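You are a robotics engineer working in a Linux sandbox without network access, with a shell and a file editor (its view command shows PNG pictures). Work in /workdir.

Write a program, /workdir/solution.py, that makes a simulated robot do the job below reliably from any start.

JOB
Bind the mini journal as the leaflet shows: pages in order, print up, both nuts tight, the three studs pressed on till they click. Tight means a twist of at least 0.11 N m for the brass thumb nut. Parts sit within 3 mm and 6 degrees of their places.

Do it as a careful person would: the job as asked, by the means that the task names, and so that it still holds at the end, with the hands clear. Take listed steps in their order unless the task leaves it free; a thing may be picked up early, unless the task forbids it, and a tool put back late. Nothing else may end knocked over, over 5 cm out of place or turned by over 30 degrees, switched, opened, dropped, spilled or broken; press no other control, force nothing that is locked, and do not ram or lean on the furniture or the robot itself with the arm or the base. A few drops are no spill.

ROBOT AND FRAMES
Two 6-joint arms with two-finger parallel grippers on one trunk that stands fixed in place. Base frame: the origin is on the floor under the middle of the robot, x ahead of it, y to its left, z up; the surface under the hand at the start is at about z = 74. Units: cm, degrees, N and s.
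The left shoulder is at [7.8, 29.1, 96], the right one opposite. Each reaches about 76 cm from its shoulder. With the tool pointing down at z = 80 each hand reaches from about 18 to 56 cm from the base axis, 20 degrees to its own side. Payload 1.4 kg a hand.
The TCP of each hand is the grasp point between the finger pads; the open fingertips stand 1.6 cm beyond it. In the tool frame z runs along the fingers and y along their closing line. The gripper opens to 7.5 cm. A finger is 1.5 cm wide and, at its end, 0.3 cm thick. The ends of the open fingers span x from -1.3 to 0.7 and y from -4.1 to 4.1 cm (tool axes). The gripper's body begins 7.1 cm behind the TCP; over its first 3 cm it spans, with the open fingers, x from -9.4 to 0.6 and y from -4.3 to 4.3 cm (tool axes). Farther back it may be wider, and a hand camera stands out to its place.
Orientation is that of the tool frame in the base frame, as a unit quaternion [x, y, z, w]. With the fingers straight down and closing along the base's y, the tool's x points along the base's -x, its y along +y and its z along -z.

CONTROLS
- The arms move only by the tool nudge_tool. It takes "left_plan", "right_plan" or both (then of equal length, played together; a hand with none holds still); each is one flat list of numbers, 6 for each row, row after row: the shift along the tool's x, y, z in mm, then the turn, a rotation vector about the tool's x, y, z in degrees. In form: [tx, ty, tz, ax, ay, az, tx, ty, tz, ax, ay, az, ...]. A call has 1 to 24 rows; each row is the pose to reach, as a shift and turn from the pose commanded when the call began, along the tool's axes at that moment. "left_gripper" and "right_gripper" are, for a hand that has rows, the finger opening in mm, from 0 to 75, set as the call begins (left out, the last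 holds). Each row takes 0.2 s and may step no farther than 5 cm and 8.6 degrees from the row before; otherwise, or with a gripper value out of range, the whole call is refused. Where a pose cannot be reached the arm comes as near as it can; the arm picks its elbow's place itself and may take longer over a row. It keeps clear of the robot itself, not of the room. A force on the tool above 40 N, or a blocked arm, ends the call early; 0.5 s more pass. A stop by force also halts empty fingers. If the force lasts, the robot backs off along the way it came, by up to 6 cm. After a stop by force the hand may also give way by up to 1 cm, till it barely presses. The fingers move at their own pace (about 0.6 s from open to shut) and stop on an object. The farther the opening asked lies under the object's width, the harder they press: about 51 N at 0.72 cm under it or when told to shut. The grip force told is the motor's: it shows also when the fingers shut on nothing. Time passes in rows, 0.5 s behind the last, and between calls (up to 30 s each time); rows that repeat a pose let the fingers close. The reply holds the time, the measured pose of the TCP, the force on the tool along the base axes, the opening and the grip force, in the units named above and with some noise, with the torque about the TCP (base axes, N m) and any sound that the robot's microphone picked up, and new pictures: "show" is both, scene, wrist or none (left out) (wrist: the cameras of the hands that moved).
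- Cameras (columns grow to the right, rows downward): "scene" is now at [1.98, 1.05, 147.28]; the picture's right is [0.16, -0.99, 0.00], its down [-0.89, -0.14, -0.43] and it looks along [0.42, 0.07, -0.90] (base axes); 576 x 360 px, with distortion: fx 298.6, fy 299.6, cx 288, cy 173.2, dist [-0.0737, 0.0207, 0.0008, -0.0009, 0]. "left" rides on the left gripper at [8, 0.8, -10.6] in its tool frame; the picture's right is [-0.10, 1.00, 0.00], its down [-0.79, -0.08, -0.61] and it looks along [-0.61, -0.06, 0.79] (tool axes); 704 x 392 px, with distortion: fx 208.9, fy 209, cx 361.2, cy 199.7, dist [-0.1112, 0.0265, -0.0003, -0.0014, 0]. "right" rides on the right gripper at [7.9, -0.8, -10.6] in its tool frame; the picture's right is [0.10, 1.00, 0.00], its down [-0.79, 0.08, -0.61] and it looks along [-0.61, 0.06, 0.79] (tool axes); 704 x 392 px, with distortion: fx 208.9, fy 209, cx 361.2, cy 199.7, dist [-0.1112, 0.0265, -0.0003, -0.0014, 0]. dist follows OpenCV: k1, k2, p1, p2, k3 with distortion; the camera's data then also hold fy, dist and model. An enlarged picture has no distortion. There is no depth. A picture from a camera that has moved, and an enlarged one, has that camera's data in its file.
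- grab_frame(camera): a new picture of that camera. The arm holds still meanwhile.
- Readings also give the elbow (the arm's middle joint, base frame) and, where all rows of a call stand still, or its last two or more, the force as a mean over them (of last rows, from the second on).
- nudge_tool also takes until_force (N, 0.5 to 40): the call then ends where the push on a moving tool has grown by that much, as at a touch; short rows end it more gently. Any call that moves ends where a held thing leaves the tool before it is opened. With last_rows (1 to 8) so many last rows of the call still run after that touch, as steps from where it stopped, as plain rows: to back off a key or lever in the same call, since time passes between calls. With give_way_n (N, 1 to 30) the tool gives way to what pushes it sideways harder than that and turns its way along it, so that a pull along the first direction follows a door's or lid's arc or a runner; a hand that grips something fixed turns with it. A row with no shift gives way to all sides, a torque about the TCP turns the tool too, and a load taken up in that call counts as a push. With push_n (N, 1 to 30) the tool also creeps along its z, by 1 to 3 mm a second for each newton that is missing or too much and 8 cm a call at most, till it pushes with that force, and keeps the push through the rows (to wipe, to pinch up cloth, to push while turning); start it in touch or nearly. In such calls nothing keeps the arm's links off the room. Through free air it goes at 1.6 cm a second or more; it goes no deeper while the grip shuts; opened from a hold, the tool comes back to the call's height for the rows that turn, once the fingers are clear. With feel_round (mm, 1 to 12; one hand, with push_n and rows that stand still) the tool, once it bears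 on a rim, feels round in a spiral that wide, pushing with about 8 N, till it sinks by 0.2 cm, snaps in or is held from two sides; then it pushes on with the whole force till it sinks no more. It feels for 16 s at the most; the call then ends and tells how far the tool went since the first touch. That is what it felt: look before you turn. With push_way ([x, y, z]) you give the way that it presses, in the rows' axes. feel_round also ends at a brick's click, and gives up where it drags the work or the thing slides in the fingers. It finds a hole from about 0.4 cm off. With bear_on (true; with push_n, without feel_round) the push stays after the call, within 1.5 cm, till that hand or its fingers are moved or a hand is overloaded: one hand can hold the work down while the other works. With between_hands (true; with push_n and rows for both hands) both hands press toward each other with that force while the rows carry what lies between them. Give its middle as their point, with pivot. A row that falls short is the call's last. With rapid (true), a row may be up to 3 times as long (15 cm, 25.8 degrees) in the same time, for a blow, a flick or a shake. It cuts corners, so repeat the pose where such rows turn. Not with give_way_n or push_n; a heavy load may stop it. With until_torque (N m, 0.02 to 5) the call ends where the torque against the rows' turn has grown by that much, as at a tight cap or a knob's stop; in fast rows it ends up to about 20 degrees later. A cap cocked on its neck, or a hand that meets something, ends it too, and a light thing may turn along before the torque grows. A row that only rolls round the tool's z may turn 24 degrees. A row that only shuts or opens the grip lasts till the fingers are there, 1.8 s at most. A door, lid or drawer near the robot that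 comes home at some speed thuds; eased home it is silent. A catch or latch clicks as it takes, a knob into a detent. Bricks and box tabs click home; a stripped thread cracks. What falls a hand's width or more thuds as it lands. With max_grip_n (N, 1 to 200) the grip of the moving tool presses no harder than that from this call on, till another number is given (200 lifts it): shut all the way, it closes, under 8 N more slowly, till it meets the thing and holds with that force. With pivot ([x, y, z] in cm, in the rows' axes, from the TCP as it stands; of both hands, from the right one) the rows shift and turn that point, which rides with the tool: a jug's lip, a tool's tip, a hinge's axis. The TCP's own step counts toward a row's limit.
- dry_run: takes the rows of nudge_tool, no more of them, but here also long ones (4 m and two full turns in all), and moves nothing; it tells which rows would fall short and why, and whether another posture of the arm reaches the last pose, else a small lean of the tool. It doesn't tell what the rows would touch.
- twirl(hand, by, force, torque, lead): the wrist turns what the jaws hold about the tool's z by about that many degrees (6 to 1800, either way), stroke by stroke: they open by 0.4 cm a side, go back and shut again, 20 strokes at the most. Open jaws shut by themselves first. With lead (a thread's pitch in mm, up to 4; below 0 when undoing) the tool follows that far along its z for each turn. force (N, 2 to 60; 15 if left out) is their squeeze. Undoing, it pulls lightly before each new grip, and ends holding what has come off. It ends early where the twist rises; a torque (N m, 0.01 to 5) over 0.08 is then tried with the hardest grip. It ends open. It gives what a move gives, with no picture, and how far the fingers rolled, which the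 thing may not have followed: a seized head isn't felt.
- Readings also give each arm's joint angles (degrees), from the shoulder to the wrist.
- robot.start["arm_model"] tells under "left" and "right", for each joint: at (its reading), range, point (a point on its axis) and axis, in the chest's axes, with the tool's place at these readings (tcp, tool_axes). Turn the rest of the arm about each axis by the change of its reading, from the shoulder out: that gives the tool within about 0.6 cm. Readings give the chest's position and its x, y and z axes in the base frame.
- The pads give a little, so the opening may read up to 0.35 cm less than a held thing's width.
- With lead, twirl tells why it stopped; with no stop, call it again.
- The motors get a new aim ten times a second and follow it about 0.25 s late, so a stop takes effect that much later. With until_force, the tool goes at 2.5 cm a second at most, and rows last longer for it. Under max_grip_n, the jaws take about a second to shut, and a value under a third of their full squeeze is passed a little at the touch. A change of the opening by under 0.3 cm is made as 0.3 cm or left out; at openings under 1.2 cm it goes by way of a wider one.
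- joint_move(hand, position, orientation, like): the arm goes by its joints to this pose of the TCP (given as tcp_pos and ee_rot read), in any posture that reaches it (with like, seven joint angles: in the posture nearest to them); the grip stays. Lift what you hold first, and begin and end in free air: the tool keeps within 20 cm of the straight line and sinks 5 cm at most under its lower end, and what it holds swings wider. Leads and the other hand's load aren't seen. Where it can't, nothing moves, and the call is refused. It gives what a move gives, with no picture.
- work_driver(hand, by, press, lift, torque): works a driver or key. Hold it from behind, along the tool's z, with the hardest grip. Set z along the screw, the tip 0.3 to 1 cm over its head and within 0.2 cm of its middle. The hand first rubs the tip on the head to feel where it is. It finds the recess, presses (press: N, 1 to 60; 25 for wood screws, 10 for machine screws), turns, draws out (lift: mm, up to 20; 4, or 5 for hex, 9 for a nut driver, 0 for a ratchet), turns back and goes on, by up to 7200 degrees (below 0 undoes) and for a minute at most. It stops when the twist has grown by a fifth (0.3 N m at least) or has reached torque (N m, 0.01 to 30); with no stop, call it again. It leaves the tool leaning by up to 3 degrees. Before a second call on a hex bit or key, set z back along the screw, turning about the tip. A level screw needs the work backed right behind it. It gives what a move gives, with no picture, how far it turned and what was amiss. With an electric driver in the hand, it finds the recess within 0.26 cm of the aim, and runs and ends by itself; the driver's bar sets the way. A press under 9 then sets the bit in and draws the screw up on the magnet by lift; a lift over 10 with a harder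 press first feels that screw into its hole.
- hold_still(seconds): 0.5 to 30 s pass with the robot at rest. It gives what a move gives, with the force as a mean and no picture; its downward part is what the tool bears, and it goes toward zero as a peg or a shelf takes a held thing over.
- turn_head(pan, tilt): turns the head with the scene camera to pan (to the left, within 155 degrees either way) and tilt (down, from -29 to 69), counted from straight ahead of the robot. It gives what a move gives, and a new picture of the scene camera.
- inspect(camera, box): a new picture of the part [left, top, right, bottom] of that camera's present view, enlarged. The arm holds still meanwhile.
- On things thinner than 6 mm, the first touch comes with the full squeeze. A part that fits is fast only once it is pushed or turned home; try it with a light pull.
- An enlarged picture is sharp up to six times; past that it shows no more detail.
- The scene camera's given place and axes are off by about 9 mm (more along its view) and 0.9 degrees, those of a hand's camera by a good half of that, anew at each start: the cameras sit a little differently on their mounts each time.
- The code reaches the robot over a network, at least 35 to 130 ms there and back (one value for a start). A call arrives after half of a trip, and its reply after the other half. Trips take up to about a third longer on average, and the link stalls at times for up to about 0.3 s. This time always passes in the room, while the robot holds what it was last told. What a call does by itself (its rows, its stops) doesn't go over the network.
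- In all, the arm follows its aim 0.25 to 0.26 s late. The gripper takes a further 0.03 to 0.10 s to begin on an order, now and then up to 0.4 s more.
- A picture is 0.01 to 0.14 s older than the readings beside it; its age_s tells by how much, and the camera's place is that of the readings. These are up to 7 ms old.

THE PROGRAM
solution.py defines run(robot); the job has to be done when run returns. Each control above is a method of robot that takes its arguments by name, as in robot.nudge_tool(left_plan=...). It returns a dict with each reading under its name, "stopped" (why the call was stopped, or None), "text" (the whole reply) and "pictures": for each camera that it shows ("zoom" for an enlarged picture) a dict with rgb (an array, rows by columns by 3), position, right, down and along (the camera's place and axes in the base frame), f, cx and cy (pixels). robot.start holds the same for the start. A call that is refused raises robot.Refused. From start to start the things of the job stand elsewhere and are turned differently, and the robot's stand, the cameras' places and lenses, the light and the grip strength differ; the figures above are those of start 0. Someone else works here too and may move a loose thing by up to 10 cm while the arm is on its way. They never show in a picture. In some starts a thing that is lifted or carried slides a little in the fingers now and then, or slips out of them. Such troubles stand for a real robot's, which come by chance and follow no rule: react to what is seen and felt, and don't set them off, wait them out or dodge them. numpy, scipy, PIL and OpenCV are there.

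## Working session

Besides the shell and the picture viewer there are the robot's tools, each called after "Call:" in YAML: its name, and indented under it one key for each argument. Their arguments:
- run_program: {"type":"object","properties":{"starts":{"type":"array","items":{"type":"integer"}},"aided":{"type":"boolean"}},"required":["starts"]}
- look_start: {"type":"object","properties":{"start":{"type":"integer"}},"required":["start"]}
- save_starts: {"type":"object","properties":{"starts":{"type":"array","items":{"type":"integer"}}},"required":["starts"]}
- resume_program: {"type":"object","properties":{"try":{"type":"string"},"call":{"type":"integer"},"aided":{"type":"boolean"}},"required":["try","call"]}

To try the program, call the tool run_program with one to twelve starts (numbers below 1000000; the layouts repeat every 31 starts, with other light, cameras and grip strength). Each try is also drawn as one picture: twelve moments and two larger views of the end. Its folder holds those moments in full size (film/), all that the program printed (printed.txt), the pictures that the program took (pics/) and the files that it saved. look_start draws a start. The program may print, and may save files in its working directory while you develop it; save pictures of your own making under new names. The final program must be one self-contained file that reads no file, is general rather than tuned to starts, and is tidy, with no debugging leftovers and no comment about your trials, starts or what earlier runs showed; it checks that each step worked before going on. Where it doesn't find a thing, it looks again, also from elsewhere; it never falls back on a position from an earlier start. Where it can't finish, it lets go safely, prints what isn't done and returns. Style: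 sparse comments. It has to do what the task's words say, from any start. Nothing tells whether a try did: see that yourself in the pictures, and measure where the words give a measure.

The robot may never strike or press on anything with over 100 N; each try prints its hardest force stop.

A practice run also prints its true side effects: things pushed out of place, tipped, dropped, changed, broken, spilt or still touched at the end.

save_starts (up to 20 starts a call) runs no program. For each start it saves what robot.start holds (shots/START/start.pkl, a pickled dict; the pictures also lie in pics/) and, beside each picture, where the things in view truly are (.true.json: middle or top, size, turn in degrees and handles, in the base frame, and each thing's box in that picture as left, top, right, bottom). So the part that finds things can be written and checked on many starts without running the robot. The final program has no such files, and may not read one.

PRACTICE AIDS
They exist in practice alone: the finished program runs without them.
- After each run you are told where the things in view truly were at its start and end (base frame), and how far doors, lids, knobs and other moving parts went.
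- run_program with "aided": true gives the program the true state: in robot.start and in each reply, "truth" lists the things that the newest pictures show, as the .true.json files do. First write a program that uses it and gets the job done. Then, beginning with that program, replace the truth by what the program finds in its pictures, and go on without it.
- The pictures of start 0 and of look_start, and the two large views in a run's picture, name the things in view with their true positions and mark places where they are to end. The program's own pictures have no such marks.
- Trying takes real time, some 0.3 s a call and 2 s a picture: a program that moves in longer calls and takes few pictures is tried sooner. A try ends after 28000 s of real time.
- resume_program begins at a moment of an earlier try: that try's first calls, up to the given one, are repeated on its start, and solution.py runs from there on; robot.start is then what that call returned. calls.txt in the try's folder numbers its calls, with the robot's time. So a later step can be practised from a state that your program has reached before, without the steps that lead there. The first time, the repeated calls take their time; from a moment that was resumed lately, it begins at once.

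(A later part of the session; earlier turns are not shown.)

```bash
cd /workdir && cat src/g_room.py src/h_bench.py
```

```text
def ground(points, margin=0.12, jig=BOARD_Z):
    """The height of the fixed things under points: table, mat, rails, jig and the leaflet behind them."""
    points = np.asarray(points)
    x, y = points[..., 0], points[..., 1]
    rail = (np.abs(np.abs(np.abs(x) - 7.5) - 2.7) < 0.3 + margin) & (np.abs(y) > 9.9 - margin)
    rail &= (y < 36 + margin) & (y > np.where(x < 0, -26.9, -34.4) - margin)
    kinds = [(x > 19.5 + (points[..., 2] - TABLE_Z) / 2) & (np.abs(y + 4) < 29),
             np.hypot(np.abs(x) - POST_X, y - POST_Y) < 0.25 + margin, within(points, np.array([6.3, 3.5]) + margin),
             within(points, JIG_HALF + margin), rail, within(points, MAT_HALF + margin)]
    return np.select(kinds, [105, max(jig, POST_Z), jig, 75.9, RAIL_Z, MAT_Z], TABLE_Z)


def surface(points, others, **options):
    """The height of the fixed things and the others under points."""
    return np.max([ground(points, **options)] + [thing.top_at(points) for thing in others], 0)


def in_sight(view, points):
    """Which points aren't hidden behind the mat's edge."""
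    eye = view.T[:3, 3]
    return (points[:, 2] > MAT_Z - 0.1) | ~within(eye + (points - eye) * (MAT_Z - eye[2]) / (points[:, 2:] - eye[2]), MAT_HALF)


def finger_points(*openings):
    grid = itertools.product(openings, (0, 0.3, 0.7, 1.3, 2.5), np.linspace(0, 1, 5), (-1, 1), (0, 1))
    opening, rise, across, side, out = np.array(list(grid)).T
    return np.c_[PAD - across * (2 * PAD + rise), side * (opening / 2 + out * (0.35 + 0.22 * rise)), REACH - rise]


def headroom(points, others, **options):
    """How far the lowest of the points stays above the fixed things and the others."""
    return (points[:, 2] - surface(points, others, **options)).min()


def crossing_lift(points, floor):
    """How far points have to be raised to pass over floor, and higher over the jig."""
    away = norm(np.maximum(np.abs(points[:, :2]) - [8.5, 6.0], 0), axis=1)
    return max((np.maximum(floor, POST_Z + 2.2 - away) - points[:, 2]).max(), 0)


def pinch(lean, yaw, low, shift=0.0):
    """The tool's pose about a point: the fingers' ends shift beyond it, their lowest corner low above it."""
    R = tool([0, 0, 0], lean, yaw)
    place = turn([0, 0, yaw]) @ [shift, 0, low + PAD * abs(np.sin(np.radians(lean)))]
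    return frame(place - carry(R, [0, 0, REACH]), R[:3, :3])


def easing(bend):
    """The cost of working with the elbow this straight: the straighter, the less precise."""
    return max(60 - bend, 0) / 10


def lowest(T):
    return carry(T, [[PAD, 0, REACH], [-PAD, 0, REACH]])[:, 2].min()


def on_pads(points):
    """The share of points, in the tool's frame, that lie well within the finger pads."""
    x, rise = points[:, 0], REACH - points[:, 2]
    return np.clip(np.min([PAD - x, rise, (x + PAD + rise) * 0.7], axis=0) / 0.2, 0, 1).mean()


PARKED = np.array([24.0, 40.0, 100.0])
SWEEP = [(13, -5), (13, 5), (0, 0), (-12, 0), (5, -24), (5, 24)]
HELD, SLIPPED = [0.02, 0.02, 0.02, 0.2, 0.2, 0.2], [0.5, 0.3, 0.4, 3, 6, 3]


class Bench:
    """What is known of the things on the bench, and the moves that all steps share. One hand works at a time."""

    def __init__(self, robot):
        self.robot = robot
        self.hands = [Hand(robot, side) for side in ("left", "right")]
        self.sheets, self.nuts, self.studs = binding_order(), nuts(), studs()
        self.things, self.done = self.sheets + self.nuts + self.studs, []
        self.hand = self.load = self.hold = self.span = self.source = self.trouble = None
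        self.board = np.eye(4)
        self.head_turns = [(0, 58), (8, 64), (-8, 53)]

    def others(self, thing):
        return [other for other in self.things if other is not thing and other.T is not None]

    def level(self, count):
        """The top of the stack with that many sheets on it."""
        return BOARD_Z + sum(sheet.thickness for sheet in self.sheets[:count])

    def prepare(self):
        for hand in self.hands:
            hand.travel(tool(PARKED * [1, hand.sign, 1]), lambda T: 0, opening=7.5)
            hand.sync()
        view = self.survey()[0]
        R = turn([0, 0, heading((view.T @ inv(view.told))[:3, 0])])
        for hand in self.hands:
            hand.world = frame((view.T[:3, 3] - R @ view.told[:3, 3]) * [1, 1, 0], R)
        for hand in sorted(self.hands, key=lambda hand: -norm(hand.shoulder[:2])):
            self.use(hand)
            self.calibrate()

    def head_views(self):
        pan, tilt = self.head_turns[0]
        self.head_turns.append(self.head_turns.pop(0))
        whole = View(self.robot.turn_head(pan=pan, tilt=tilt)["pictures"]["scene"])
        world, views = inv(find_mat(whole)), []
        for y in (0, 28, -28):
            uv = whole.project([[x, y + dy, MAT_Z] for x in BENCH[:, 0] for dy in (-17, 17)], world @ whole.told)
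            box = np.clip([uv.min(0), uv.max(0)], 0, whole.size).astype(int).ravel().tolist()
            view = View(self.robot.inspect(camera="scene", box=box)["pictures"]["zoom"])
            view.T = world @ view.told
            views.append(locate(view, 1.0, 2.0))
            world = view.T @ inv(view.told)
        return views

    def survey(self):
        """Looks over the bench from the head for all that is still loose."""
        self.park()
        for _ in range(6):
            try:
                views = self.head_views()
                break
            except Trouble:
                continue
        else:
            raise Trouble("the mat doesn't show")
        for thing in self.things:
            if thing not in self.done:
                score, T = thing.spot(views, self.others(thing))
                say("   spot", thing.name, score, T[:3, 3] if score else None) if score < 0.85 or thing.T is None and self.done else 0  #D
                if score > 0.6 and (thing.T is None or norm(T[:2, 3] - thing.T[:2, 3]) > 2):
                    thing.T, thing.view, thing.astray = T, None, bool(self.done)
        return views

    def search(self, thing):
        """Looks for a thing from the head and, while it doesn't show clearly, from the hands."""
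        views, thing.astray = self.survey(), True
        for x, y in SWEEP:
            if thing.T is not None:
                return
            self.use(self.nearest_hand([x, y]))
            self.cross(self.vantage(np.array([x, y, 92.0])))
            views.append(self.hand.look([[x + dx, y + dy, MAT_Z] for dx in (-8, 8) for dy in (-14, 14)]))
            score, T = thing.spot(views[-1:], self.others(thing))
            say("   sweep", x, y, score, T[:3, 3] if score else None)  #D
            thing.T = T if score > 0.6 else None
        score, T = thing.spot(views, self.others(thing))
        if score < 0.25:
            raise Trouble(f"the {thing.name} is nowhere to be seen")
        thing.T = T

    def calibrate(self):
        """Finds the camera's place on the hand and the hand's over the mat, and checks both on the posts."""
        hand, tips = self.hand, [[PAD, y, TIP] for y in (-4.8, 4.8)]
        views = [hand.picture(carry(hand.pose, tips), 100)]
        for x, y, z in ((-9, 7, 89), (-11, 12, 91), (-7, 4, 88), (-12, 1, 90)):
            hand.forget()
            try:
                self.cross(self.vantage([x, y * hand.sign, z]))
                views.append(hand.picture(carry(hand.pose, tips), 100))
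                hand.fingertips(views)
                hand.look([x + 4, y * hand.sign, MAT_Z])
                self.cross(self.vantage([-2, POST_Y, 86]))
                if self.measure_posts(hand.look([0, POST_Y, BOARD_Z])):
                    return
            except Trouble as trouble:
                say("calibrate", trouble)  #D
                continue
        raise Trouble(f"the {hand.side} hand can't find its place over the mat")

    def vantage(self, point):
        """The pose at point, or as near to it as will do, from which the camera looks on."""
        for back, lean in ((0, 0), (0, 10), (0, 20), (3, 20), (3, 30), (6, 30), (9, 30), (12, 30)):
            yaw = self.hand.bearing(point) * min(back / 6, 1)
            goal = tool(point - turn([0, 0, self.hand.bearing(point)])[:, 0] * back, lean, yaw)
            if self.hand.elbow(goal) > 35:
                return goal
        raise Trouble("a place to look from is out of reach")

    def measure_posts(self, view):
        """Follows the back board's play in the jig. Tells whether the posts show where they should."""
        places = [self.board @ frame([x, POST_Y, POST_Z - 0.5]) for x in (-POST_X, POST_X)]
        fits = [POST.fit([view], T, [0.2, 0.2, 0.01, 0.1, 0.1, 0.1]) for T in places]
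        shifts = np.array([gap(T, place)[:3] for (T, _), place in zip(fits, places)])
        say("posts", fits[0][0][:2, 3], fits[1][0][:2, 3], fits[0][1], fits[1][1], view.support)  #D
        if np.ptp(shifts[:, 0]) > 0.12:
            shifts[:, 0] = min(shifts[:, 0], key=abs)
        if min(sureness for _, sureness in fits) < 0.5 or np.abs(shifts).max() > 0.3:
            return False
        near, far = shifts + [T[:3, 3] for T in places]
        R = turn([0, 0, heading(far - near)])
        self.board = frame(((near + far) / 2 - R @ [0, POST_Y, 0]) * [1, 1, 0], R)
        return True

    def park(self):
        if self.hand is not None:
            self.cross(self.hand.world @ tool(PARKED * [1, self.hand.sign, 1]))
            self.hand = None

    def nearest_hand(self, place):
        return min(self.hands, key=lambda hand: norm(hand.shoulder[:2] - place[:2]) - 8 * (hand is self.hand))

    def use(self, hand):
        if hand is not self.hand:
            self.park()
            self.hand = hand

    def cross(self, goal, opening=None):
        """Goes to goal over everything on the bench, low with a load so that a slip does no harm."""
        hand = self.hand
        points = np.vstack([finger_points(max(hand.width, opening or 0)), hand.body])
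        if self.load is not None:
            points = np.vstack([points, carry(self.hold, self.load.shell)])
        floor = 81.0 if self.load is None else 78.5
        hand.travel(goal, lambda T: max(crossing_lift(carry(T, points), floor), hand.trunk_lift(T)), opening=opening)

    def see(self, thing, T):
        view = self.hand.look(carry(T, 1.2 * thing.shell))
        self.support = view.support  #D
        return [view if isinstance(thing, Sheet) else self.hand.picture(T[:3, 3], 120)]

    def grasp(self, thing, width, force):
        if not -0.6 < self.hand.grip(0, force) - width < 0.35:
            raise Trouble(f"the fingers missed the {thing.name}")
        self.load, self.hold, self.span, self.source = thing, inv(self.hand.pose) @ thing.T, width, self.hand.pose
        self.hold[1, 3], thing.T, thing.view = 0, None, None

    def watch(self, sigma=HELD):
        """Sees where the load sits in the fingers now, and gives its pose."""
        if self.hand.width < self.span - 0.6:
            raise Trouble(f"the {self.load.name} slipped out")
        views = self.see(self.load, self.hand.pose @ self.hold)
        T = self.load.find(views, self.hand.pose @ self.hold, sigma, SLIPPED)
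        say("   watch", T[:3, 3], "slip", gap(T, self.hand.pose @ self.hold), self.load.sure, self.support)  #D
        self.hold = inv(self.hand.pose) @ T
        return T

    def line_up(self, entry, points, tolerance, height):
        """Brings the load to where a dip by height takes these points of it to their places at entry."""
        hand = self.hand
        for _ in range(8):
            self.watch()
            way = hand.dip_way()[0]
            goal = moved(entry @ inv(self.hold), -height * way)
            measure = gauge(carry(entry, points), tolerance, goal[:3, 3]) @ (np.eye(6) + np.outer(way, np.eye(6)[2]))
            measure, miss = np.vstack([measure, np.diag([0, 0, 3, 0.4, 0.4, 0.1])[2:]]), gap(goal, hand.pose)
            say("   line", measure @ miss, hand.q[2])  #D
            if norm(measure @ miss) < 1.2:
                return
            if norm(miss[:3]) > 0.6:
                hand.go(goal, pace=0.7)
            else:
                hand.settle(goal, measure, 4)
        self.watch()

    def let_go(self, T, extra=0.9):
        thing, self.load = self.load, None
        thing.T = T
        self.hand.grip(self.span + extra)
        self.hand.go(raised(self.hand.pose, 4), slack=9)

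    def set_down(self, goal):
        """Takes the tool to goal, or as near to it as the load and the fingers leave room for, and lets go."""
        hand, thing = self.hand, self.load
        self.cross(raised(goal, 1.2))
        with contextlib.suppress(Trouble):
            self.watch()
        points = np.vstack([carry(self.hold, thing.underside), finger_points(self.span, self.span + 0.9)])
        goal = raised(goal, 0.12 - headroom(carry(goal, points), self.others(thing)))
        hand.go(raised(goal, 0.1), pace=0.5)
        hand.look(goal[:3, 3])
        hand.settle(goal, np.diag(1 / np.array([0.5, 0.5, 0.15, 2, 2, 4])), 5)
        say("   set down", (hand.pose @ self.hold)[:3, 3], tilt(hand.pose @ self.hold), gap(goal, hand.pose))  #D
        self.let_go(raised(hand.pose @ self.hold, -0.15))

    def closed_tips(self, point):
        """Brings the shut fingers to just above point, leaning as far as the reach asks for."""
        ways = [(hand, frame(point) @ pinch(lean, 0, 0, PAD * np.sin(np.radians(lean)))) for hand in self.hands for lean in range(0, 45, 5)]
        hand, goal = min(ways, key=lambda way: 10 * easing(way[0].elbow(way[1])) + 180 - tilt(way[1]) + 10 * (way[0] is not self.hand))
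        self.use(hand)
        self.cross(raised(goal, 2), opening=0)
        hand.look(point)
        hand.go(raised(goal, 0.8), pace=0.7)
        hand.look(point)
        hand.settle(moved(goal, -0.8 * hand.dip_way()[0]), np.diag(1 / np.array([0.15, 0.15, 0.2, 3, 3, 5])), 6)
```

```bash
cd /workdir && cat src/i_sheets.py src/k_job.py src/z_run.py x4.py x7.py
```

```text
LANE_X, LOW, HIGH = -13.5, 79.2, 83.1


def rail_stops(bench, sheet):
    """Free places on the rails, the nearest to the jig first."""
    spots = lattice(*np.outer([-1, 1], sheet.shell[-1, :2] + [0.6, 2.2]), 0.5)[2].reshape(-1, 2)
    spots, others = np.c_[spots, np.full(len(spots), 0.2)], bench.others(sheet)
    places = [frame([x, side * y, RAIL_Z + sheet.thickness]) for y in np.arange(10.5 + sheet.width / 2, 35 - sheet.width / 2, 1.5)
              for x in (-7.5, 7.5) for side in (-1, 1)]
    return [T for T in places if (ground(carry(T, sheet.shell * [0.5, 1, 1])) == RAIL_Z).all()
            and max(other.top_at(carry(T, spots)).max() for other in others) == 0]


def sheet_grip(bench, sheet, source, target):
    """The cost, hand and grip of the easiest way to carry a sheet. Leaning and a stretched arm cost precision."""
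    best, others = (np.inf, None, None), bench.others(sheet)
    fingers = finger_points(*sheet.width + np.array([-0.2, 0.9, 1.9]))
    for lean, shift in itertools.product([*range(0, 50, 5), -10, -20], (0, -1.5, 1.5, -2.5, 2.5)):
        cost = abs(lean) / 10 + shift ** 2 / 3
        if cost >= best[0]:
            continue
        room = headroom(carry(source @ pinch(lean, 0, -sheet.thickness, shift), fingers), others)
        grip = pinch(lean, 0, -sheet.thickness - np.clip(room, 0, 0.3), shift)
        for hand in bench.hands if room > -0.13 else ():
            bend = hand.elbow(target @ grip)
            total = cost + easing(bend) + 2 * (room < 0.4) + 20 * max(-room - 0.04, 0)
            if bend > 25 and total < best[0] and headroom(carry(source @ grip, hand.body), others) > 0.3:
                if all(hand.elbow(raised(T @ grip, up)) > 26 for T, up in ((source, 0), (source, 4), (target, 3))):
                    best = total, hand, grip
    return best


def sheet_route(bench, sheet, seat):
    """The hand, if any, the grip and, where the sheet is better taken anew on the way, a stop on the rails."""
    cost, hand, grip = sheet_grip(bench, sheet, sheet.T, seat)
    best = cost - 0.6, hand, grip, None
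    for stop in rail_stops(bench, sheet)[::2] if cost > 2.7 else []:
        onward = sheet_grip(bench, sheet, stop, seat)[0]
        if onward < best[0]:
            cost, hand, grip = sheet_grip(bench, sheet, sheet.T, stop)
            if onward + 0.1 * cost < best[0]:
                best = onward + 0.1 * cost, hand, grip, stop
    say("==", sheet.name, best[0], *(["no way"] if best[1] is None else [best[1].side, "lean", tilt(best[2] @ frame([0, 0, 0], DOWN)), best[2][:3, 3], None if best[3] is None else best[3][:2, 3]]))  #D
    return best[1:]


def overlook_sheet(bench, sheet):
    """Looks from two sides for a sheet that fell or was moved."""
    place, views = np.r_[sheet.T[:2, 3], RAIL_Z], []
    sheet.T, sheet.astray, sheet.refuted = None, False, (*sheet.refuted, place)
    bench.use(bench.nearest_hand(place))
    for side in (-6, 6):
        bench.cross(bench.vantage(place + [0, side, 13]), opening=7.5)
        views.append(bench.hand.look(place + circle(11, 0, 8)))
    sheet.T, sheet.refuted = sheet.size_up(views, place, bench.others(sheet)), ()
    say("   found", sheet.T[:3, 3], angles(sheet.T[:3, :3]), [round(float(f[0]), 2) for f in sheet.fits[:4]], sheet.fits[0][1], bench.robot.truth(sheet.name.replace("cover", "rose")))  #D


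def see_lying(bench, sheet):
    """Measures the sheet's pose. Gives how far it is from where it was thought to be."""
    before, sheet.astray = sheet.T, True
    views = bench.see(sheet, before)
    T = sheet.find(views, before, [0.5, 0.5, 0.3, 3, 3, 4], [1.2, 1.2, 0.6, 5, 5, 8])
    say("   lying", T[:3, 3], angles(T[:3, :3]), sheet.sure, bench.support)  #D
    flat = frame(T[:3, 3], turn([0, 0, heading(T[:3, 0])]))
    room = headroom(carry(flat, sheet.underside), bench.others(sheet), margin=0)
    if abs(room) < 0.35 and tilt(T) < 3.5:
        T = sheet.find(views, raised(flat, -room), *[[0.4, 0.4, 0.02, 0.1, 0.1, 3]] * 2)
    sheet.T, sheet.astray = T, False
    return norm(gap(T, before) * [1, 1, 4, 0.2, 0.2, 0.1])


def take_sheet(bench, sheet, grip):
    """Pinches the sheet by its long edges, unless it doesn't lie as planned."""
    hand, by_touch = bench.hand, lowest(grip) > -sheet.thickness - 0.1
    bench.cross(raised(sheet.T @ grip, 2.5), opening=sheet.width + 1.9)
    hand.sync()
    if see_lying(bench, sheet) > 1:
        return False
    hand.go(raised(sheet.T @ grip, 0.1 + 0.2 * by_touch), pace=1.5)
    if see_lying(bench, sheet) > 1:
        return False
    hand.settle(raised(sheet.T @ grip, 0.3 * by_touch), np.diag(1 / np.array([0.5, 0.25, 0.12, 0.5 if by_touch else 1.2, 2, 1.5])))
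    if by_touch:
        hand.lower(0.5)
        say("   touch", gap(hand.pose, sheet.T @ grip), hand.reply[hand.side + "_contact_force"])  #D
    bench.grasp(sheet, sheet.width, 12)
    T = bench.watch([0.3, 0.3, 0.04, 0.25, 0.25, 2])
    say("   took", hand.width, "depth", T[2, 3] - sheet.thickness - lowest(hand.pose))  #D
    return True


def way_in(sheet, T):
    """The points by which a sheet comes from the jig's near end to above T, clear of the posts."""
    x, y = T[:2, 3]
    if not within(T[:3, 3], [12, 9]):
        return [(LANE_X, np.clip(y, -9.5, 9.5), LOW), (x, y, LOW)]
    lane = min(y, POST_Y - 0.6 - sheet.width / 2) if abs(y) < 3 else y
    return [(LANE_X, lane, HIGH), (x, lane, HIGH), (x, y, HIGH)]


def carry_sheet(bench, goal):
    """Takes the sheet to above goal, low and over the jig only lengthwise: a slip then leaves it print up."""
    hand, start = bench.hand, bench.hand.pose @ bench.hold
    out, home = way_in(bench.load, start)[::-1], way_in(bench.load, goal)
    points = [out[0], home[-1]] if out[-1] == home[0] and out[0][2] == LOW else out + home
    poses = [frame(point, (goal if i else start)[:3, :3]) @ inv(bench.hold) for i, point in enumerate(points)]
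    poses = [raised(T, hand.trunk_lift(T)) for T in poses]
    kept = [T for T in poses[1:-1] if hand.elbow(T)]
    if len(kept) == len(poses) - 2:
        hand.go(*poses, slack=1.5)
    else:
        say("   no lane", [hand.elbow(T) for T in poses])  #D
        bench.cross(poses[-1])


def thread_sheet(bench, sheet, seat):
    """Puts the sheet's holes over the posts and lowers it onto the stack."""
    hand, level = bench.hand, seat[2, 3] - sheet.thickness
    entry = raised(seat, POST_Z - 0.1 - level)
    for _ in range(4):
        bench.line_up(entry, sheet.holes, [0.08, 0.08, 0.22], 0.55)
        hand.lower(min((hand.pose @ bench.hold)[2, 3] - entry[2, 3] + 0.45, lowest(hand.pose) - level - 0.1))
        off = carry(bench.watch(), sheet.holes) - carry(entry, sheet.holes)
        say("   dip", off.ravel(), hand.reply[hand.side + "_contact_force"])  #D
        if off[:, 2].max() < -0.15 and norm(off[:, :2], axis=1).max() < 0.22:
            break
        hand.go(raised(hand.pose, 1.3), pace=0.7)
    else:
        raise Trouble(f"the {sheet.name} doesn't go onto the posts")
    drop = min(lowest(hand.pose), (hand.pose @ bench.hold)[2, 3] - sheet.thickness) - level - 0.15
    hand.go(moved(hand.pose, np.r_[-off.mean(0)[:2], -drop, 0, 0, 0]), pace=0.5, learn=False)
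    bench.let_go(seat)


def rub(bench, point, level, ways):
    """Lays the shut fingertips on point, not under level, and draws them along the ways. Gives how high they end."""
    bench.closed_tips(point)
    hand = bench.hand
    hand.lower(lowest(hand.pose) - level + 0.15)
    say("   rub", point, lowest(hand.pose) - level, hand.reply[hand.side + "_contact_force"])  #D
    start = hand.aim
    shares = np.linspace(0, 1, 5)[1:, None]
    steps = np.vstack([a + shares * (b - a) for a, b in zip(np.vstack([0 * UP, ways]), np.array(ways, float))])
    hand.send([moved(start, np.r_[step, 0, 0, 0]) for step in steps], give_way_n=30)
    if not np.any(ways[-1]):
        hand.lower(lowest(hand.pose) - level + 0.15)
    height = lowest(hand.pose) - level
    say("   rubbed", height, hand.reply[hand.side + "_contact_force"])  #D
    hand.go(raised(hand.pose, 4), slack=9, opening=7)
    return height


def rub_down(bench, sheet, seat):
    """Frees a sheet that hangs on the posts' ledges. Tells whether it was felt to lie on the stack."""
    ways = [(-0.6, -0.6, 0), (0.6, 0.6, 0), (-0.6, 0.6, 0), (0.6, -0.6, 0), (0, 0, 0)]
    return rub(bench, carry(sheet.T, sheet.holes.mean(0)), seat[2, 3], ways) < 0.12


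def draw_out(bench, sheet):
    """Draws a sheet that can't be pinched down its slope or, where it lies flat, away from the jig."""
    normal, middle = sheet.T[:3, 2], sheet.T[:3, 3]
    way = unit(normal * normal[2] - UP) if tilt(sheet.T) > 8 else unit(middle * [1, 1, 0])
    point, sheet.astray = middle - 0.25 * sheet.width * way, True
    rub(bench, point, point[2] - 0.15, [2.0 * way])


def on_posts(sheet, seat):
    holes = carry(sheet.T, sheet.holes)
    return norm((holes - carry(seat, sheet.holes))[:, :2], axis=1).max() < 0.28 and holes[:, 2].max() < POST_Z + 0.35


def see_laid(bench, sheet, seat):
    """How far above its seat the sheet is seen on the posts."""
    views, sheet.astray = bench.see(sheet, seat), True
    sheet.T = sheet.find(views, seat, [0.1, 0.1, 0.03, 0.3, 0.3, 1], [0.04, 0.04, 0.7, 6, 6, 0.6])
    sheet.astray = not on_posts(sheet, seat) or sheet.sure < 0.6
    bench.measure_posts(views[0])
    say("   laid", (carry(sheet.T, sheet.holes) - carry(seat, sheet.holes)).ravel(), angles(sheet.T[:3, :3]), sheet.sure, bench.support, bench.robot.truth(sheet.name.replace("cover", "rose")))  #D
    return np.inf if sheet.astray else carry(sheet.T, sheet.holes)[:, 2].max() - seat[2, 3]


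def bind_sheet(bench, sheet):
    """One move toward binding the sheet. Tells whether it now lies on the stack."""
    seat = bench.board @ frame([0, POST_Y - sheet.holes[0, 1], bench.level(bench.sheets.index(sheet) + 1)])
    if sheet.astray:
        overlook_sheet(bench, sheet)
    if on_posts(sheet, seat):
        felt = rub_down(bench, sheet, seat)
        bound = see_laid(bench, sheet, seat) < (1.0 if seat[2, 3] > LEDGE_Z - 0.15 else 0.3) and felt
    else:
        hand, grip, stop = sheet_route(bench, sheet, seat)
        if hand is None:
            return draw_out(bench, sheet)
        bench.use(hand)
        if not take_sheet(bench, sheet, grip):
            return False
        carry_sheet(bench, seat if stop is None else stop)
        if stop is not None:
            return bench.set_down(stop @ inv(bench.hold))
        thread_sheet(bench, sheet, seat)
        bound = see_laid(bench, sheet, seat) < 0.2 and seat[2, 3] < LEDGE_Z - 0.15
    if bound:
        sheet.T = seat
    return bound


def recover(bench):
    """Frees the hand after trouble, and sets down what it still holds."""
    hand, thing = bench.hand, bench.load
    if hand is None:
        return
    if thing is not None and hand.grip(0) < bench.span - 0.6:
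        if isinstance(thing, Sheet):
            thing.T, thing.astray = hand.pose @ bench.hold, True
        thing = bench.load = None
    if thing is None and hand.width < 7:
        hand.grip(hand.width + 0.8)
    if hand.trunk_lift(hand.pose):
        hand.go(moved(hand.pose, np.r_[3.0, 0, 1, 0, 0, 0]), slack=9)
    hand.go(raised(hand.pose, 3), slack=9)
    hand.sync()
    if isinstance(thing, Sheet):
        stops = [T @ inv(bench.hold) for T in rail_stops(bench, thing)]
    else:
        stops = [] if thing is None else [landing(bench, hand, 180 - tilt(hand.pose), hand)]
    for stop in stops:
        if stop is not None and hand.elbow(stop) > 30:
            if isinstance(thing, Sheet):
                carry_sheet(bench, stop @ bench.hold)
            return bench.set_down(stop)
    if thing is not None:
        bench.set_down(bench.source)


def finish(bench, thing):
    """Works on a thing, move by move, till it is in its place. Tells whether it got there."""
    step = bind_sheet if thing in bench.sheets else screw_nut if thing in bench.nuts else press_stud
    for _ in range(24):
        try:
            if bench.load is not None:
                recover(bench)
            if thing.T is None:
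                bench.search(thing)
            if step(bench, thing):
                return True
        except Trouble as trouble:
            say("TROUBLE", trouble)  #D
            bench.trouble = trouble
            with contextlib.suppress(Trouble):
                recover(bench)
    return False


def work(bench):
    for thing in bench.things:
        if thing not in bench.done:
            mark(bench)  #D
            if finish(bench, thing):
                bench.done.append(thing)
                say("DONE", thing.name)  #D
            elif thing in bench.sheets:
                return


def wind_up(bench):
    """Lets go, takes the hands clear and tells what is left undone."""
    for _ in range(3):
        try:
            if bench.load is not None:
                recover(bench)
            bench.park()
            break
        except Trouble:
            with contextlib.suppress(Trouble):
                recover(bench)
    left = [thing.name for thing in bench.things if thing not in bench.done]
    print(f"Not done: {', '.join(left)} ({bench.trouble})." if left else "The journal is bound.")


def run(robot):
    bench = Bench(robot)
    try:
        bench.prepare()
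        work(bench)
    except (Trouble, robot.Refused) as trouble:
        bench.trouble = trouble
    wind_up(bench)


def main(robot):
    bench = Bench(robot)
    try:
        bench.prepare()
        say("world", bench.hands[0].world[:2, 3], *[(t.name, None if t.T is None else t.T[:2, 3].round(1).tolist()) for t in bench.things[11:]])
        work(bench)
    except (Trouble, robot.Refused) as trouble:
        bench.trouble = trouble
    wind_up(bench)


def again(robot, bench):
    work(bench)
    wind_up(bench)


def sabotage(bench):
    """Practice only: lets each sheet go once, somewhere along its way."""
    random, dropped = np.random.default_rng(int(1000 * sum(bench.robot.start["left_tcp_pos"]))), set()
    plain = Hand.send

    def send(hand, aims, opening=None, **options):
        thing = bench.load
        if isinstance(thing, Sheet) and thing.name not in dropped and len(aims) > 12:
            dropped.add(thing.name)
            n = len(aims) - 1 - int(abs(random.normal()) * 0.45 * len(aims)) % (len(aims) - 2) * (random.random() > 0.2)
            plain(hand, aims[:n], opening, **options)
            say("SABOTAGE at", (hand.pose @ bench.hold)[:3, 3])
            plain(hand, [hand.aim] * 3, bench.span + 0.6)
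            raise Trouble("let go")
        return plain(hand, aims, opening, **options)
    Hand.send = send


def main(robot):
    bench = Bench(robot)
    sabotage(bench)
    try:
        bench.prepare()
        for thing in bench.sheets:
            mark(bench)
            if not finish(bench, thing):
                break
            bench.done.append(thing)
            say("DONE", thing.name)
    except (Trouble, robot.Refused) as trouble:
        bench.trouble = trouble
    wind_up(bench)


def again(robot, bench):
    work(bench)
    wind_up(bench)
```

```bash
cd /workdir && cat src/j_parts.py; cat tl.py; cat mont.py; cat ed.py
```

```text
LEANS = [*range(-35, 50, 5), 47, 49, 51]
Grip = collections.namedtuple("Grip", "cost hand lean yaw goal width extra")


def size_up(bench, part):
    """Sees how the part lies, from here and from where it was seen before."""
    place, part.T = part.T[:3, 3], None
    views = [part.view] * (part.view is not None) + bench.see(part, frame(place))
    try:
        part.T, part.view = part.size_up(views, place, bench.others(part)), views[-1]
    except Trouble:
        part.refuted, part.view = part.refuted + (place,) * (len(views) == 1), None
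        raise
    say("   lies", part.T[:3, 3], "tilt", tilt(part.T), heading(part.T[:3, 2]), [round(float(f[0]), 2) for f in part.fits[:3]], part.fits[0][1], bench.support)  #D


def overlook(bench, part):
    """Looks at the part as steeply as the reach allows."""
    place = part.T[:3, 3]
    hand = bench.nearest_hand(place)
    bench.use(hand)
    for lean, swing in itertools.product(range(0, 55, 5), (0, 40, -40, 80, -80)):
        goal = frame(place) @ pinch(lean, hand.bearing(place) + swing, 7)
        if hand.elbow(goal) > 25 and carry(inv(hand.world) @ goal, hand.mount[:3, 3])[0] > TRUNK_FRONT:
            bench.cross(goal, opening=5)
            return size_up(bench, part)
    part.refuted, part.T = (*part.refuted, place), None
    raise Trouble(f"the {part.name} is out of reach")


def pinches(part, others):
    """The ways to pinch the part that leave the gripper room, without a hand yet: across it or, on its side, by its ends."""
    ends = np.vstack([circle(r * part.radius, 0, 12) for r in (0.45, 0.7)])
    if abs(part.T[2, 2]) > 0.95:
        kinds, lows = [(yaw, 0, part.width, part.waist, 1) for yaw in range(0, 360, 10)], (-0.25, 0, 0.25)
    else:
        axis, lows = heading(part.T[:3, 2]), (-0.25, -0.5, 0, 0.25)
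        kinds = [(axis + yaw + skew, skew, part.width, part.waist, 1) for yaw in (0, 180) for skew in (0, 8, -8)]
        kinds += [(axis + yaw + skew, skew, part.height, ends, 2.5) for yaw in (90, 270) for skew in (0, 10, -10) if abs(part.T[2, 2]) < 0.25]
    options = list(itertools.product(lows, (0, 0.3, -0.3, 0.55, -0.55, -0.8, -1.1, -1.4)))
    for (yaw, skew, width, contact, worth), lean in itertools.product(kinds, LEANS):
        goals = np.array([frame(part.T[:3, 3]) @ pinch(lean, yaw, *option) for option in options])
        held = np.minimum([worth * on_pads(carry(inv(goal) @ part.T, contact)) for goal in goals], 1)
        goals, held, grips = goals[held > 0.1], held[held > 0.1], []
        for extra in (1.6, 1.0) if len(goals) else ():
            points = np.vstack([carry(goal, finger_points(width - 0.2, width + extra)) for goal in goals])
            tight, easy = ((points[:, 2] - surface(points, others, margin=m)).reshape(len(goals), -1).min(1) for m in (0.03, 0.3))
            costs = 2 * (1 - held) + 0.3 / held + (1.6 - extra) + 1.5 * (easy < 0.12) + (tight < 0.12) + (width < part.width) + abs(skew) / 5
            grips += [Grip(cost, None, lean, yaw, goal, width, extra) for cost, goal, room in zip(costs, goals, tight) if room > 0.02]
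        yield sorted(grips, key=lambda grip: grip.cost)


def part_grips(bench, part):
    """For each hand, lean and yaw the best pinch within reach."""
    others, found = bench.others(part), []
    near = [other for other in others if norm(other.T[:2, 3] - part.T[:2, 3]) < other.shell.max() + 6]
    for grips, hand in itertools.product(pinches(part, near), bench.hands):
        for grip in grips[:12]:
            swing = abs((grip.yaw - hand.bearing(part.T[:3, 3]) + 180) % 360 - 180)
            tight, easy = (headroom(carry(grip.goal, hand.body), others, margin=m) for m in (0.3, 1.0))
            if swing > 140 or tight < 0.1 or hand.trunk_lift(grip.goal, 99):
                continue
            bend = hand.elbow(grip.goal)
            if bend > 8 and hand.elbow(raised(grip.goal, 2.5)):
                found.append(grip._replace(cost=grip.cost + 0.5 * easing(bend) + swing / 200 + 2 * (easy < 0.4), hand=hand))
            break
    return found


def seat_ways(bench, part, seat):
    """For each hand and lean that can bring the part to its seat: the cost, the yaw and how far the fingers may open."""
    others, ways = bench.others(part), {}
    for hand, lean, swing in itertools.product(bench.hands, range(0, 45, 5), (0, 15, -15, 30, -30, 50, -50, 70, -70)):
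        yaw = hand.bearing(seat[:3, 3]) + swing
        goal = seat @ pinch(lean, yaw, -0.25)
        bend = hand.elbow(goal)
        for extra in (1.3, 1.0, 0.7) if bend > 25 else ():
            cost = lean / 10 + easing(bend) + 2 * (1.3 - extra) + abs(swing) / 200
            if cost < ways.get((hand, lean), [np.inf])[0] and headroom(carry(goal, finger_points(part.width + extra)), others) > 0:
                ways[hand, lean] = cost, yaw, extra
    return ways


def landing(bench, hand, lean, lead):
    """A tool pose with that lean over free mat: for lead to go on from, or else where hand has every lean at its command."""
    others = bench.others(bench.load)
    spots = [np.array([x, y, MAT_Z + 0.6]) for x in (-12.6, -10, -7.5, -2, 2) for y in np.arange(-35, 36, 3.5)]
    spots = [p for p in spots if headroom(p + np.vstack([circle(r, 0, 16) for r in (0.8, 1.6, 2.2)]), others) > 0.5]
    reach = lambda hand, p: abs(norm(hand.shoulder[:2] - p[:2]) - 35)
    for p in sorted(spots, key=lambda p: reach(hand, p) + reach(lead or hand, p))[:25]:
        for swing in (0, 30, -30, 60, -60, 90, -90):
            goals = [frame(p) @ pinch(a, hand.bearing(p) + swing, -0.4) for a in [lean] + [-35, 45] * (lead is None)]
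            if all(hand.elbow(T) > 30 and hand.elbow(raised(T, 4)) > 20 and headroom(carry(T, hand.body), others, margin=1.5) > 0.35
                   and headroom(carry(T, finger_points(3.6)), others, margin=0.5) > 0 for T in goals):
                if lead is None or lead.elbow(frame(p) @ pinch(25, lead.bearing(p), 0)) > 45:
                    return goals[0]


def part_route(bench, part, seats):
    """A grip, and the pose at which to set the part down again if it can't go straight to its seat.

    Setting it down with another lean than it was taken with tips it over; it then settles on an end or on its side.
    """
    (lead, _), (onward, _, _) = min(seats.items(), key=lambda way: way[1][0])
    routes, stops = [], {}
    for grip in part_grips(bench, part):
        if tilt(part.T) < 10 and (grip.hand, grip.lean) in seats and abs(lowest(grip.goal) - part.T[2, 3] + 0.15) < 0.2:
            routes.append((grip.cost + seats[grip.hand, grip.lean][0] - onward - 2, grip, None, 0))
        for lean in LEANS:
            tipped = tilt(tool([0, 0, 0], lean, grip.yaw) @ inv(grip.goal) @ part.T)
            for left, rest, slack in ((0, 0, 22 + 25 * (1.4 - part.height)), (1, 90, 12), (2, 180, 15)):
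                if abs(tipped - rest) <= slack:
                    routes.append((grip.cost + 6 * left + 2 * abs(tipped - rest) / slack + (abs(grip.lean) + abs(lean)) / 60, grip, lean, left))
    for total, grip, lean, left in sorted(routes, key=lambda route: route[0]):
        key = grip.hand, lean, None if left else lead
        if lean is not None and key not in stops:
            stops[key] = landing(bench, *key)
        if lean is None or stops[key] is not None:
            say("==", part.name, total, grip.hand.side, "lean", grip.lean, "yaw", grip.yaw, "cost", grip.cost, "then", lean, left, None if lean is None else stops[key][:2, 3], grip.width, grip.extra)  #D
            return grip, stops.get(key)
    raise Trouble(f"there is no way to take the {part.name}")


def take_part(bench, part, grip):
    """Pinches the part, unless it doesn't lie as planned."""
    hand, planned = bench.hand, part.T
    about = frame(-planned[:3, 3]) @ grip.goal
    bench.cross(raised(grip.goal, 2.5), opening=grip.width + grip.extra)
    hand.sync()
    size_up(bench, part)
    if norm(part.T[:3, 3] - planned[:3, 3]) > 0.6 or part.T[:3, 2] @ planned[:3, 2] < 0.94:
        return False
    hand.go(raised(frame(part.T[:3, 3]) @ about, 0.1), pace=1.2)
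    T = part.find(bench.see(part, part.T), part.T, [0.15, 0.15, 0.02, 0.3, 0.3, 0.3], [0.5, 0.5, 0.03, 1, 1, 1])
    say("   between", gap(T, part.T)[:3], part.sure, bench.support)  #D
    part.T = frame(T[:3, 3], turn([0, 0, grip.yaw])) if tilt(T) < 10 else T
    hand.settle(frame(T[:3, 3]) @ about, np.diag(1 / np.array([0.17, 0.17, 0.1, 2, 2, 4])))
    say("   settled", gap(frame(T[:3, 3]) @ about, hand.pose), hand.q[2])  #D
    bench.grasp(part, grip.width, 45)
    bench.watch([0.15, 0.15, 0.03, 1, 1, 1])
    return True


def fetch_part(bench, part, seat):
    """One move toward having the part upright in the hand. Once it is, gives its pose at seat and the fingers' room there."""
    if part.view is None:
        overlook(bench, part)
    seats = seat_ways(bench, part, seat)
    if not seats:
        raise Trouble(f"the place of the {part.name} is out of reach")
    grip, stop = part_route(bench, part, seats)
    bench.use(grip.hand)
    if take_part(bench, part, grip):
        if stop is None:
            _, yaw, extra = seats[grip.hand, grip.lean]
            return seat @ frame([0, 0, 0], turn([0, 0, yaw])), extra
        bench.set_down(stop)
    return None, None


def thread_part(bench, part, pin, top, seat, depth):
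    """Lowers the held part onto the pin whose tip is at height top, till it is that deep on it. Gives its seat as found."""
    hand, bottom = bench.hand, -part.height / 2 * UP
    bench.cross(raised(seat, top + 1.9 + part.height / 2 - seat[2, 3]) @ inv(bench.hold))
    bench.watch()
    expected = frame([*seat[:2, 3], top - pin.height / 2])
    found = pin.find([hand.picture(expected[:3, 3], 120)], expected, [0.12, 0.12, 0.01, 0.1, 0.1, 0.1])
    say("   pin", found[:3, 3], gap(found, expected)[:2], pin.sure)  #D
    seat = frame([*found[:2, 3], seat[2, 3]], seat[:3, :3])
    entry = raised(seat, top + part.height / 2 - seat[2, 3])
    for aside in (0, 0, 0.1, -0.1):
        bench.line_up(entry @ frame([aside, 0, 0]), bottom, [0.06, 0.06, 0.2], 0.35)
        hand.lower((hand.pose @ bench.hold)[2, 3] - entry[2, 3] + depth + 0.25)
        T = bench.watch()
        off = carry(T, bottom) - carry(entry, bottom)
        say("   dip", off, tilt(T), hand.reply[hand.side + "_contact_force"])  #D
        if off[2] < -depth and norm(off[:2]) < 0.25 and tilt(T) < 8:
            return seat
        hand.go(raised(hand.pose, 0.5 - off[2]), pace=0.7)
    raise Trouble(f"the {part.name} doesn't go onto the {pin.name}")


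def sits_on(bench, part, seat, play):
    """The part's height over its seat, seen upright on its pin there."""
    part.T = None
    T = part.find(bench.see(part, seat), raised(seat, play), [0.06, 0.06, play + 0.05, 1, 1, 0.1], [0.15, 0.15, 0.5, 8, 8, 0.1])
    say("   sits", gap(T, seat), part.sure, bench.support)  #D
    if norm(T[:2, 3] - seat[:2, 3]) > 0.3 or tilt(T) > 10 or T[2, 3] > seat[2, 3] + 0.85:
        part.T = T
        raise Trouble(f"the {part.name} doesn't sit on its pin")
    part.T = seat
    return T[2, 3] - seat[2, 3]


def stroke_plan(bench, seat):
    """The hand, and its poses about the nut's middle along the best clockwise stroke."""
    plans = []
    for hand, lean in itertools.product(bench.hands, (14, 20, 26, 32, 38)):
        yaws = hand.bearing(seat[:3, 3]) + np.arange(60, -61, -5)
        grips = [pinch(lean, yaw, -0.2, 0.3 * np.sin(np.radians(lean))) for yaw in yaws]
        bends = np.array([hand.elbow(frame(seat[:3, 3]) @ grip) for grip in grips])
        for least in (30, 45, 60):
            for fit, run in itertools.groupby(range(len(grips)), key=lambda i: bends[i] > least):
                run = list(run)
                if fit and len(run) > 5:
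                    plans.append((lean / 12 + easing(least) + 40 / len(run), hand, [grips[i] for i in run]))
    if not plans:
        raise Trouble("the nut is out of reach")
    return min(plans, key=lambda plan: plan[0])[1:]


def tighten(bench, nut, seat):
    """Turns the nut down stroke by stroke, till it resists so hard that it slides in the fingers."""
    hand, grips = stroke_plan(bench, seat)
    bench.use(hand)
    middle, height, twists = frame(seat[:3, 3]), 0.5, []
    say("== strokes", hand.side, 180 - tilt(grips[0]), 5 * len(grips) - 5)  #D
    bench.cross(raised(middle @ grips[0], 2.5), opening=nut.width + 1.3)
    hand.sync()
    height = sits_on(bench, nut, seat, 0.3)
    for count in range(int(12 * 360 / (5 * len(grips) - 5))):
        at = raised(middle, height)
        hand.go(at @ grips[0], pace=0.8)
        if count % 3 == 0:
            height = np.clip(sits_on(bench, nut, seat, 0.3), 0, 0.55)
        hand.settle(at @ grips[0], np.diag(1 / np.array([0.12, 0.12, 0.15, 2, 2, 5])), 6)
        if not -0.6 < hand.grip(0, 40) - nut.width < 0.35:
            raise Trouble(f"the fingers missed the {nut.name}")
        start = inv(at @ grips[0]) @ hand.pose
        hand.go(*[raised(at, -0.3) @ grip @ start for grip in grips[1:]], slack=0.5, learn=False)
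        force, moment = (np.array(hand.reply[hand.side + key]) for key in ("_contact_force", "_moment"))
        twists.append(moment[2] + np.cross(hand.pose[:3, 3] - at[:3, 3], force)[2] / 100)
        say("   stroke", count, twists[-1], force, hand.q[2], bench.robot.truth("nut"))  #D
        hand.grip(nut.width + 1.3)
        if count > 3 and height < 0.25 and min(twists[-2:]) > np.percentile(twists, 35) + 0.16:
            hand.go(raised(hand.pose, 4), slack=9)
            return sits_on(bench, nut, seat, 0) < 0.2
        hand.go(*[raised(at, 0.2) @ grip for grip in grips[-1:0:-1]], slack=0.5, learn=False)
    raise Trouble(f"the {nut.name} doesn't get tight")


def on_pin(part, seat):
    return part.T is not None and norm(part.T[:3, 3] - seat[:3, 3]) < 0.5 and tilt(part.T) < 10


def screw_nut(bench, nut):
    """One move toward screwing the nut on. Tells whether it is now tight."""
    x = (-POST_X, POST_X)[bench.nuts.index(nut)]
    seat = frame(carry(bench.board, [x, POST_Y, bench.level(len(bench.sheets)) + nut.height / 2]))
    if on_pin(nut, seat):
        return tighten(bench, nut, nut.T)
    seat, extra = fetch_part(bench, nut, seat)
    if seat is not None:
        bench.let_go(thread_part(bench, nut, POST, POST_Z, seat, 0.25), extra)
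    return False


def press_home(hand, point):
    """Presses down at point, harder and harder till something snaps, and eases off again."""
    q, snaps = hand.q, hand.snaps
    for force in range(8, 37, 4):
        reply = hand.bear(q, point, [force - 2, force, force, force])
        say("   press", force, reply[hand.side + "_contact_force"], hand.pose[:3, 3], reply.get("heard"), reply["stopped"])  #D
        if reply["stopped"] or hand.snaps > snaps:
            break
    hand.bear(q, point, [0.6 * force, 0.3 * force, 0, 0])


def press_stud(bench, stud):
    """One move toward pressing the stud on. Tells whether it has now clicked home."""
    top = bench.level(len(bench.sheets) - 1)
    seat = frame(carry(bench.board, [POST_X * (bench.studs.index(stud) - 1), PEG_Y, top + stud.height / 2]))
    snaps = sum(hand.snaps for hand in bench.hands)
    if on_pin(stud, seat):
        seat = stud.T
        bench.closed_tips(carry(seat, stud.height / 2 * UP))
        bench.hand.lower(0.9)
        press_home(bench.hand, seat[:3, 3])
        bench.hand.go(raised(bench.hand.pose, 4), slack=9)
        bench.hand.grip(5)
    else:
        seat, extra = fetch_part(bench, stud, seat)
        if seat is None:
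            return False
        seat = thread_part(bench, stud, PEG, top + PEG.height, seat, 0.1)
        if sum(hand.snaps for hand in bench.hands) == snaps:
            press_home(bench.hand, seat[:3, 3])
        bench.let_go(seat, extra)
    stud.clicked |= sum(hand.snaps for hand in bench.hands) > snaps
    return sits_on(bench, stud, seat, 0) < 0.15 and stud.clicked
import glob,json,pickle,time,sys
from PIL import Image
for f in sorted(glob.glob('/workdir/src/[a-y]_*.py')): exec(compile(open(f).read(),f,'exec'))
np.set_printoptions(linewidth=200,suppress=True,precision=2)
def loadpic(f):
    p=json.load(open(f+'.json')); p['rgb']=np.array(Image.open(f+'.png').convert('RGB')); return p
def rundir(n):
    if n=='last': return sorted(glob.glob('/workdir/runs/*'))[-1]
    a=str(n).split('_')
    return glob.glob(f'/workdir/runs/{int(a[0]):03d}_'+('start'+a[1] if len(a)>1 else '*'))[0]
def show(ims,cols=2,name='m'):
    ims=[np.clip(i,0,255).astype(np.uint8) for i in ims]
    h=max(i.shape[0] for i in ims);w=max(i.shape[1] for i in ims)
    W=np.zeros((h*((len(ims)+cols-1)//cols),w*cols,3),np.uint8)
    for k,i in enumerate(ims): W[k//cols*h:k//cols*h+i.shape[0],k%cols*w:k%cols*w+i.shape[1]]=i if i.ndim==3 else i[...,None]
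    Image.fromarray(W).save(f'/workdir/pics/{name}.png')
class Done(BaseException): pass
class Replay:
    class Refused(Exception): pass
    def __init__(self,n,stop=None):
        d=rundir(n); self.d=d; self.log=pickle.load(open(d+'/log.pkl','rb')); self.i=0; self.stop=stop
        self.files=sorted(glob.glob(d+'/pics/*.png'),key=lambda f:(int(f.split('/')[-1].split('_')[0]),f))
        self.at={}; k=0
        for i,(name,_,r) in enumerate(self.log):
            n=len(r.get('pictures',{})); self.at[i]={f.split('_')[-1][:-4]:f for f in self.files[k:k+n]}; k+=n
        self.start=self.reply(0)
        import re; m=re.search(r'^RESUME = \((\d+)',open(d+'/solution.py').read(),re.M); self.first=int(m.group(1)) if m else 0
    def reply(self,i):
        r=dict(self.log[i][2])
        if 'pictures' in r: r['pictures']={c:dict(p,rgb=np.array(Image.open(self.at[i][c]).convert('RGB'))) for c,p in r['pictures'].items()}
        return r
    def say(self,*a): print(f'[{self.i}]',*[round(float(x),2) if isinstance(x,(float,np.floating)) else x for x in a])
    def truth(self,name):
        for _,_,r in self.log[self.i::-1]:
            t=r.get('truth'); t=t['things'] if isinstance(t,dict) else t or []
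            t=[x for x in t if name in x['name']]
            if t: return [(x['centre'],x['yaw'],x['tilt']) for x in t]
    def __getattr__(self,name):
        def call(**k):
            self.i+=1
            if self.i>=len(self.log) or (self.stop and self.i>self.stop): raise Done('end')
            if self.log[self.i][0]!=name: raise Done(f'diverged at {self.i}: {name} vs {self.log[self.i][0]}')
            return self.reply(self.i)
        return call
def draw_sheet(v,s,T,im=None):
    im=np.ascontiguousarray(v.rgb.copy()) if im is None else im
    m,w,g=s.debug
    for p,a,b in zip(m,w,g):
        if a>0 and v.inside(p): cv2.circle(im,(int(p[0]*16),int(p[1]*16)),20,(0,255,0) if b else (255,0,255),-1,cv2.LINE_AA,4)
    return im
SLOT={'red':(-7.5,23),'yellow':(7.5,-14),'blue':(7.5,32),'brown':(-7.5,-23),'pink':(7.5,14),'green':(-7.5,32),'orange':(-7.5,-14),'purple':(7.5,23),'teal':(-7.5,14),'cover':(7.5,-23),'spine':(7.5,-31.5)}
exec(compile(open('/workdir/dbg.py').read(),'dbg.py','exec'))
def ck(n,call,robot=None): return thaw(open(rundir(n)+f'/ck_{call}.bin','rb').read(),robot)
def asview(d):
    v=View.__new__(View); v.__dict__.update(d); return v
def crop(v,T,r,size=300,draw=None):
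    c=v.project(T[:3,3]); R=r*v.f[0]/norm(T[:3,3]-v.T[:3,3]); s=size/2/R
    M=np.array([[s,0,size/2-s*c[0]],[0,s,size/2-s*c[1]]]); im=cv2.warpAffine(v.rgb,M,(size,size),flags=cv2.INTER_CUBIC)
    for pts,col in draw or []:
        for p in pts@M[:,:2].T+M[:,2]:
            if np.abs(p).max()<2000: cv2.circle(im,(int(p[0]*16),int(p[1]*16)),14,col,-1,cv2.LINE_AA,4)
    return im
def draw_round(v,r,T,size=300,zoom=1.7):
    f=r.marks(v,T,0.08)
    return crop(v,T,zoom*max(r.radius,r.height/2),size,[(v.project(carry(T,a[0])),(0,255,255)) for a in f]+[(a[2][a[3]>0],(255,0,255)) for a in f])
def rerun(n,stop=None,hook=None,quiet=True):
    """Replays a run's own experiment with the present sources; returns (robot, locals of interest)."""
    global say,mark
    R=Replay(n,stop and stop-Replay(n).first); src=open(R.d+'/solution.py').read()
    i=src.index('\ndef main(robot)') if '\ndef main(robot)' in src else src.index('\ndef again(robot'); j=src.index('import base64')
    exec(compile(src[i:j],'exp','exec'),globals())
    say=(lambda *a:None) if quiet else R.say; mark=lambda o:None
    old=Bench.__init__
    def init(self,r): old(self,r); R.bench=self
    Bench.__init__=init
    try:
        if R.first:
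            import re,base64
            st=thaw(base64.b64decode(re.search(r"^RESUME = \(\d+, '(.*)'\)",src,re.M).group(1)),R); R.bench=st; again(R,st)
        else: main(R)
    except Done as e: print('replay:',e)
    except Trouble as e: print('replay trouble:',e)
    Bench.__init__=old; say=R.say
    return R
def draw_marks(v,thing,T,span=4):
    im=np.ascontiguousarray(v.rgb.copy()); p,_,e,out,found,w=thing.marks(v,T,span,True)
    for a in v.project(carry(T,p)):
        if v.inside(a): cv2.circle(im,(int(a[0]*16),int(a[1]*16)),12,(0,255,255),-1,cv2.LINE_AA,4)
    for a in found[w>0]:
        if v.inside(a): cv2.circle(im,(int(a[0]*16),int(a[1]*16)),12,(255,0,255),-1,cv2.LINE_AA,4)
    return im
_runs={}
def getview(n,call):
    if n not in _runs: _runs[n]=(Replay(n),pickle.load(open(rundir(n)+'/views.pkl','rb')))
    R,V=_runs[n]; call=max(k for k in V if k<=call); v=asview(V[call])
    v.rgb=np.array(Image.open(list(R.at[call-R.first].values())[0]).convert('RGB')).astype(np.float32); return v
def scatter(x,y,bad,title,size=380):
    im=np.full((size,size,3),255,np.uint8); lo=np.array([x.min(),y.min()]); sc=(size-30)/np.array([np.ptp(x),np.ptp(y)])
    for ax,v in enumerate((x,y)):
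        st=5 if np.ptp(v)<50 else 20
        for t in np.arange(np.ceil(v.min()/st)*st,v.max(),st):
            k=int((t-lo[ax])*sc[ax])+20
            if ax==0: cv2.line(im,(k,0),(k,size),(220,220,220)); cv2.putText(im,f'{t:.0f}',(k-8,size-4),0,.35,(0,0,0))
            else: cv2.line(im,(0,size-k),(size,size-k),(220,220,220)); cv2.putText(im,f'{t:.0f}',(0,size-k),0,.35,(0,0,0))
    for a,b,c in zip(x,y,bad): cv2.circle(im,(int((a-lo[0])*sc[0])+20,size-20-int((b-lo[1])*sc[1])),1+int(c),(255,0,0) if c else (0,160,0),-1)
    cv2.putText(im,title,(size//2,12),0,.45,(0,0,255)); return im
import sys,glob
from PIL import Image
def mont(files,out,cols=2,scale=1.0):
    ims=[Image.open(f).convert('RGB') for f in files]
    if scale!=1: ims=[i.resize((int(i.width*scale),int(i.height*scale)),Image.LANCZOS) for i in ims]
    w=max(i.width for i in ims);h=max(i.height for i in ims)
    W=Image.new('RGB',(w*cols,h*((len(ims)+cols-1)//cols)))
    for k,i in enumerate(ims): W.paste(i,((k%cols)*w,(k//cols)*h))
    W.save(out)
if __name__=='__main__':
    # mont.py RUN_START call-numbers... (the picture taken at or just before each call) [c3 s0.5]
    exec(open('/workdir/tl.py').read())
    R=Replay(sys.argv[1]); cols=2;scale=1.0;fs=[]
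    for a in sys.argv[2:]:
        if a.startswith('c'): cols=int(a[1:])
        elif a.startswith('s'): scale=float(a[1:])
        else:
            i=int(a)-R.first
            while not R.at.get(i): i-=1
            fs+=list(R.at[i].values())
    mont(fs,'pics/m.png',cols,scale)
def edit(f,*pairs):
    f=f if '/' in f or f.startswith('x') else 'src/'+f
    s=open(f).read()
    for a,b in pairs:
        assert s.count(a)==1,(f,a,s.count(a))
        s=s.replace(a,b)
    open(f,'w').write(s)
def between(f,a,b,new):
    f='src/'+f; s=open(f).read(); i=s.index(a); j=s.index(b,i+1) if b else len(s)
    open(f,'w').write(s[:i]+new+s[j:])
```

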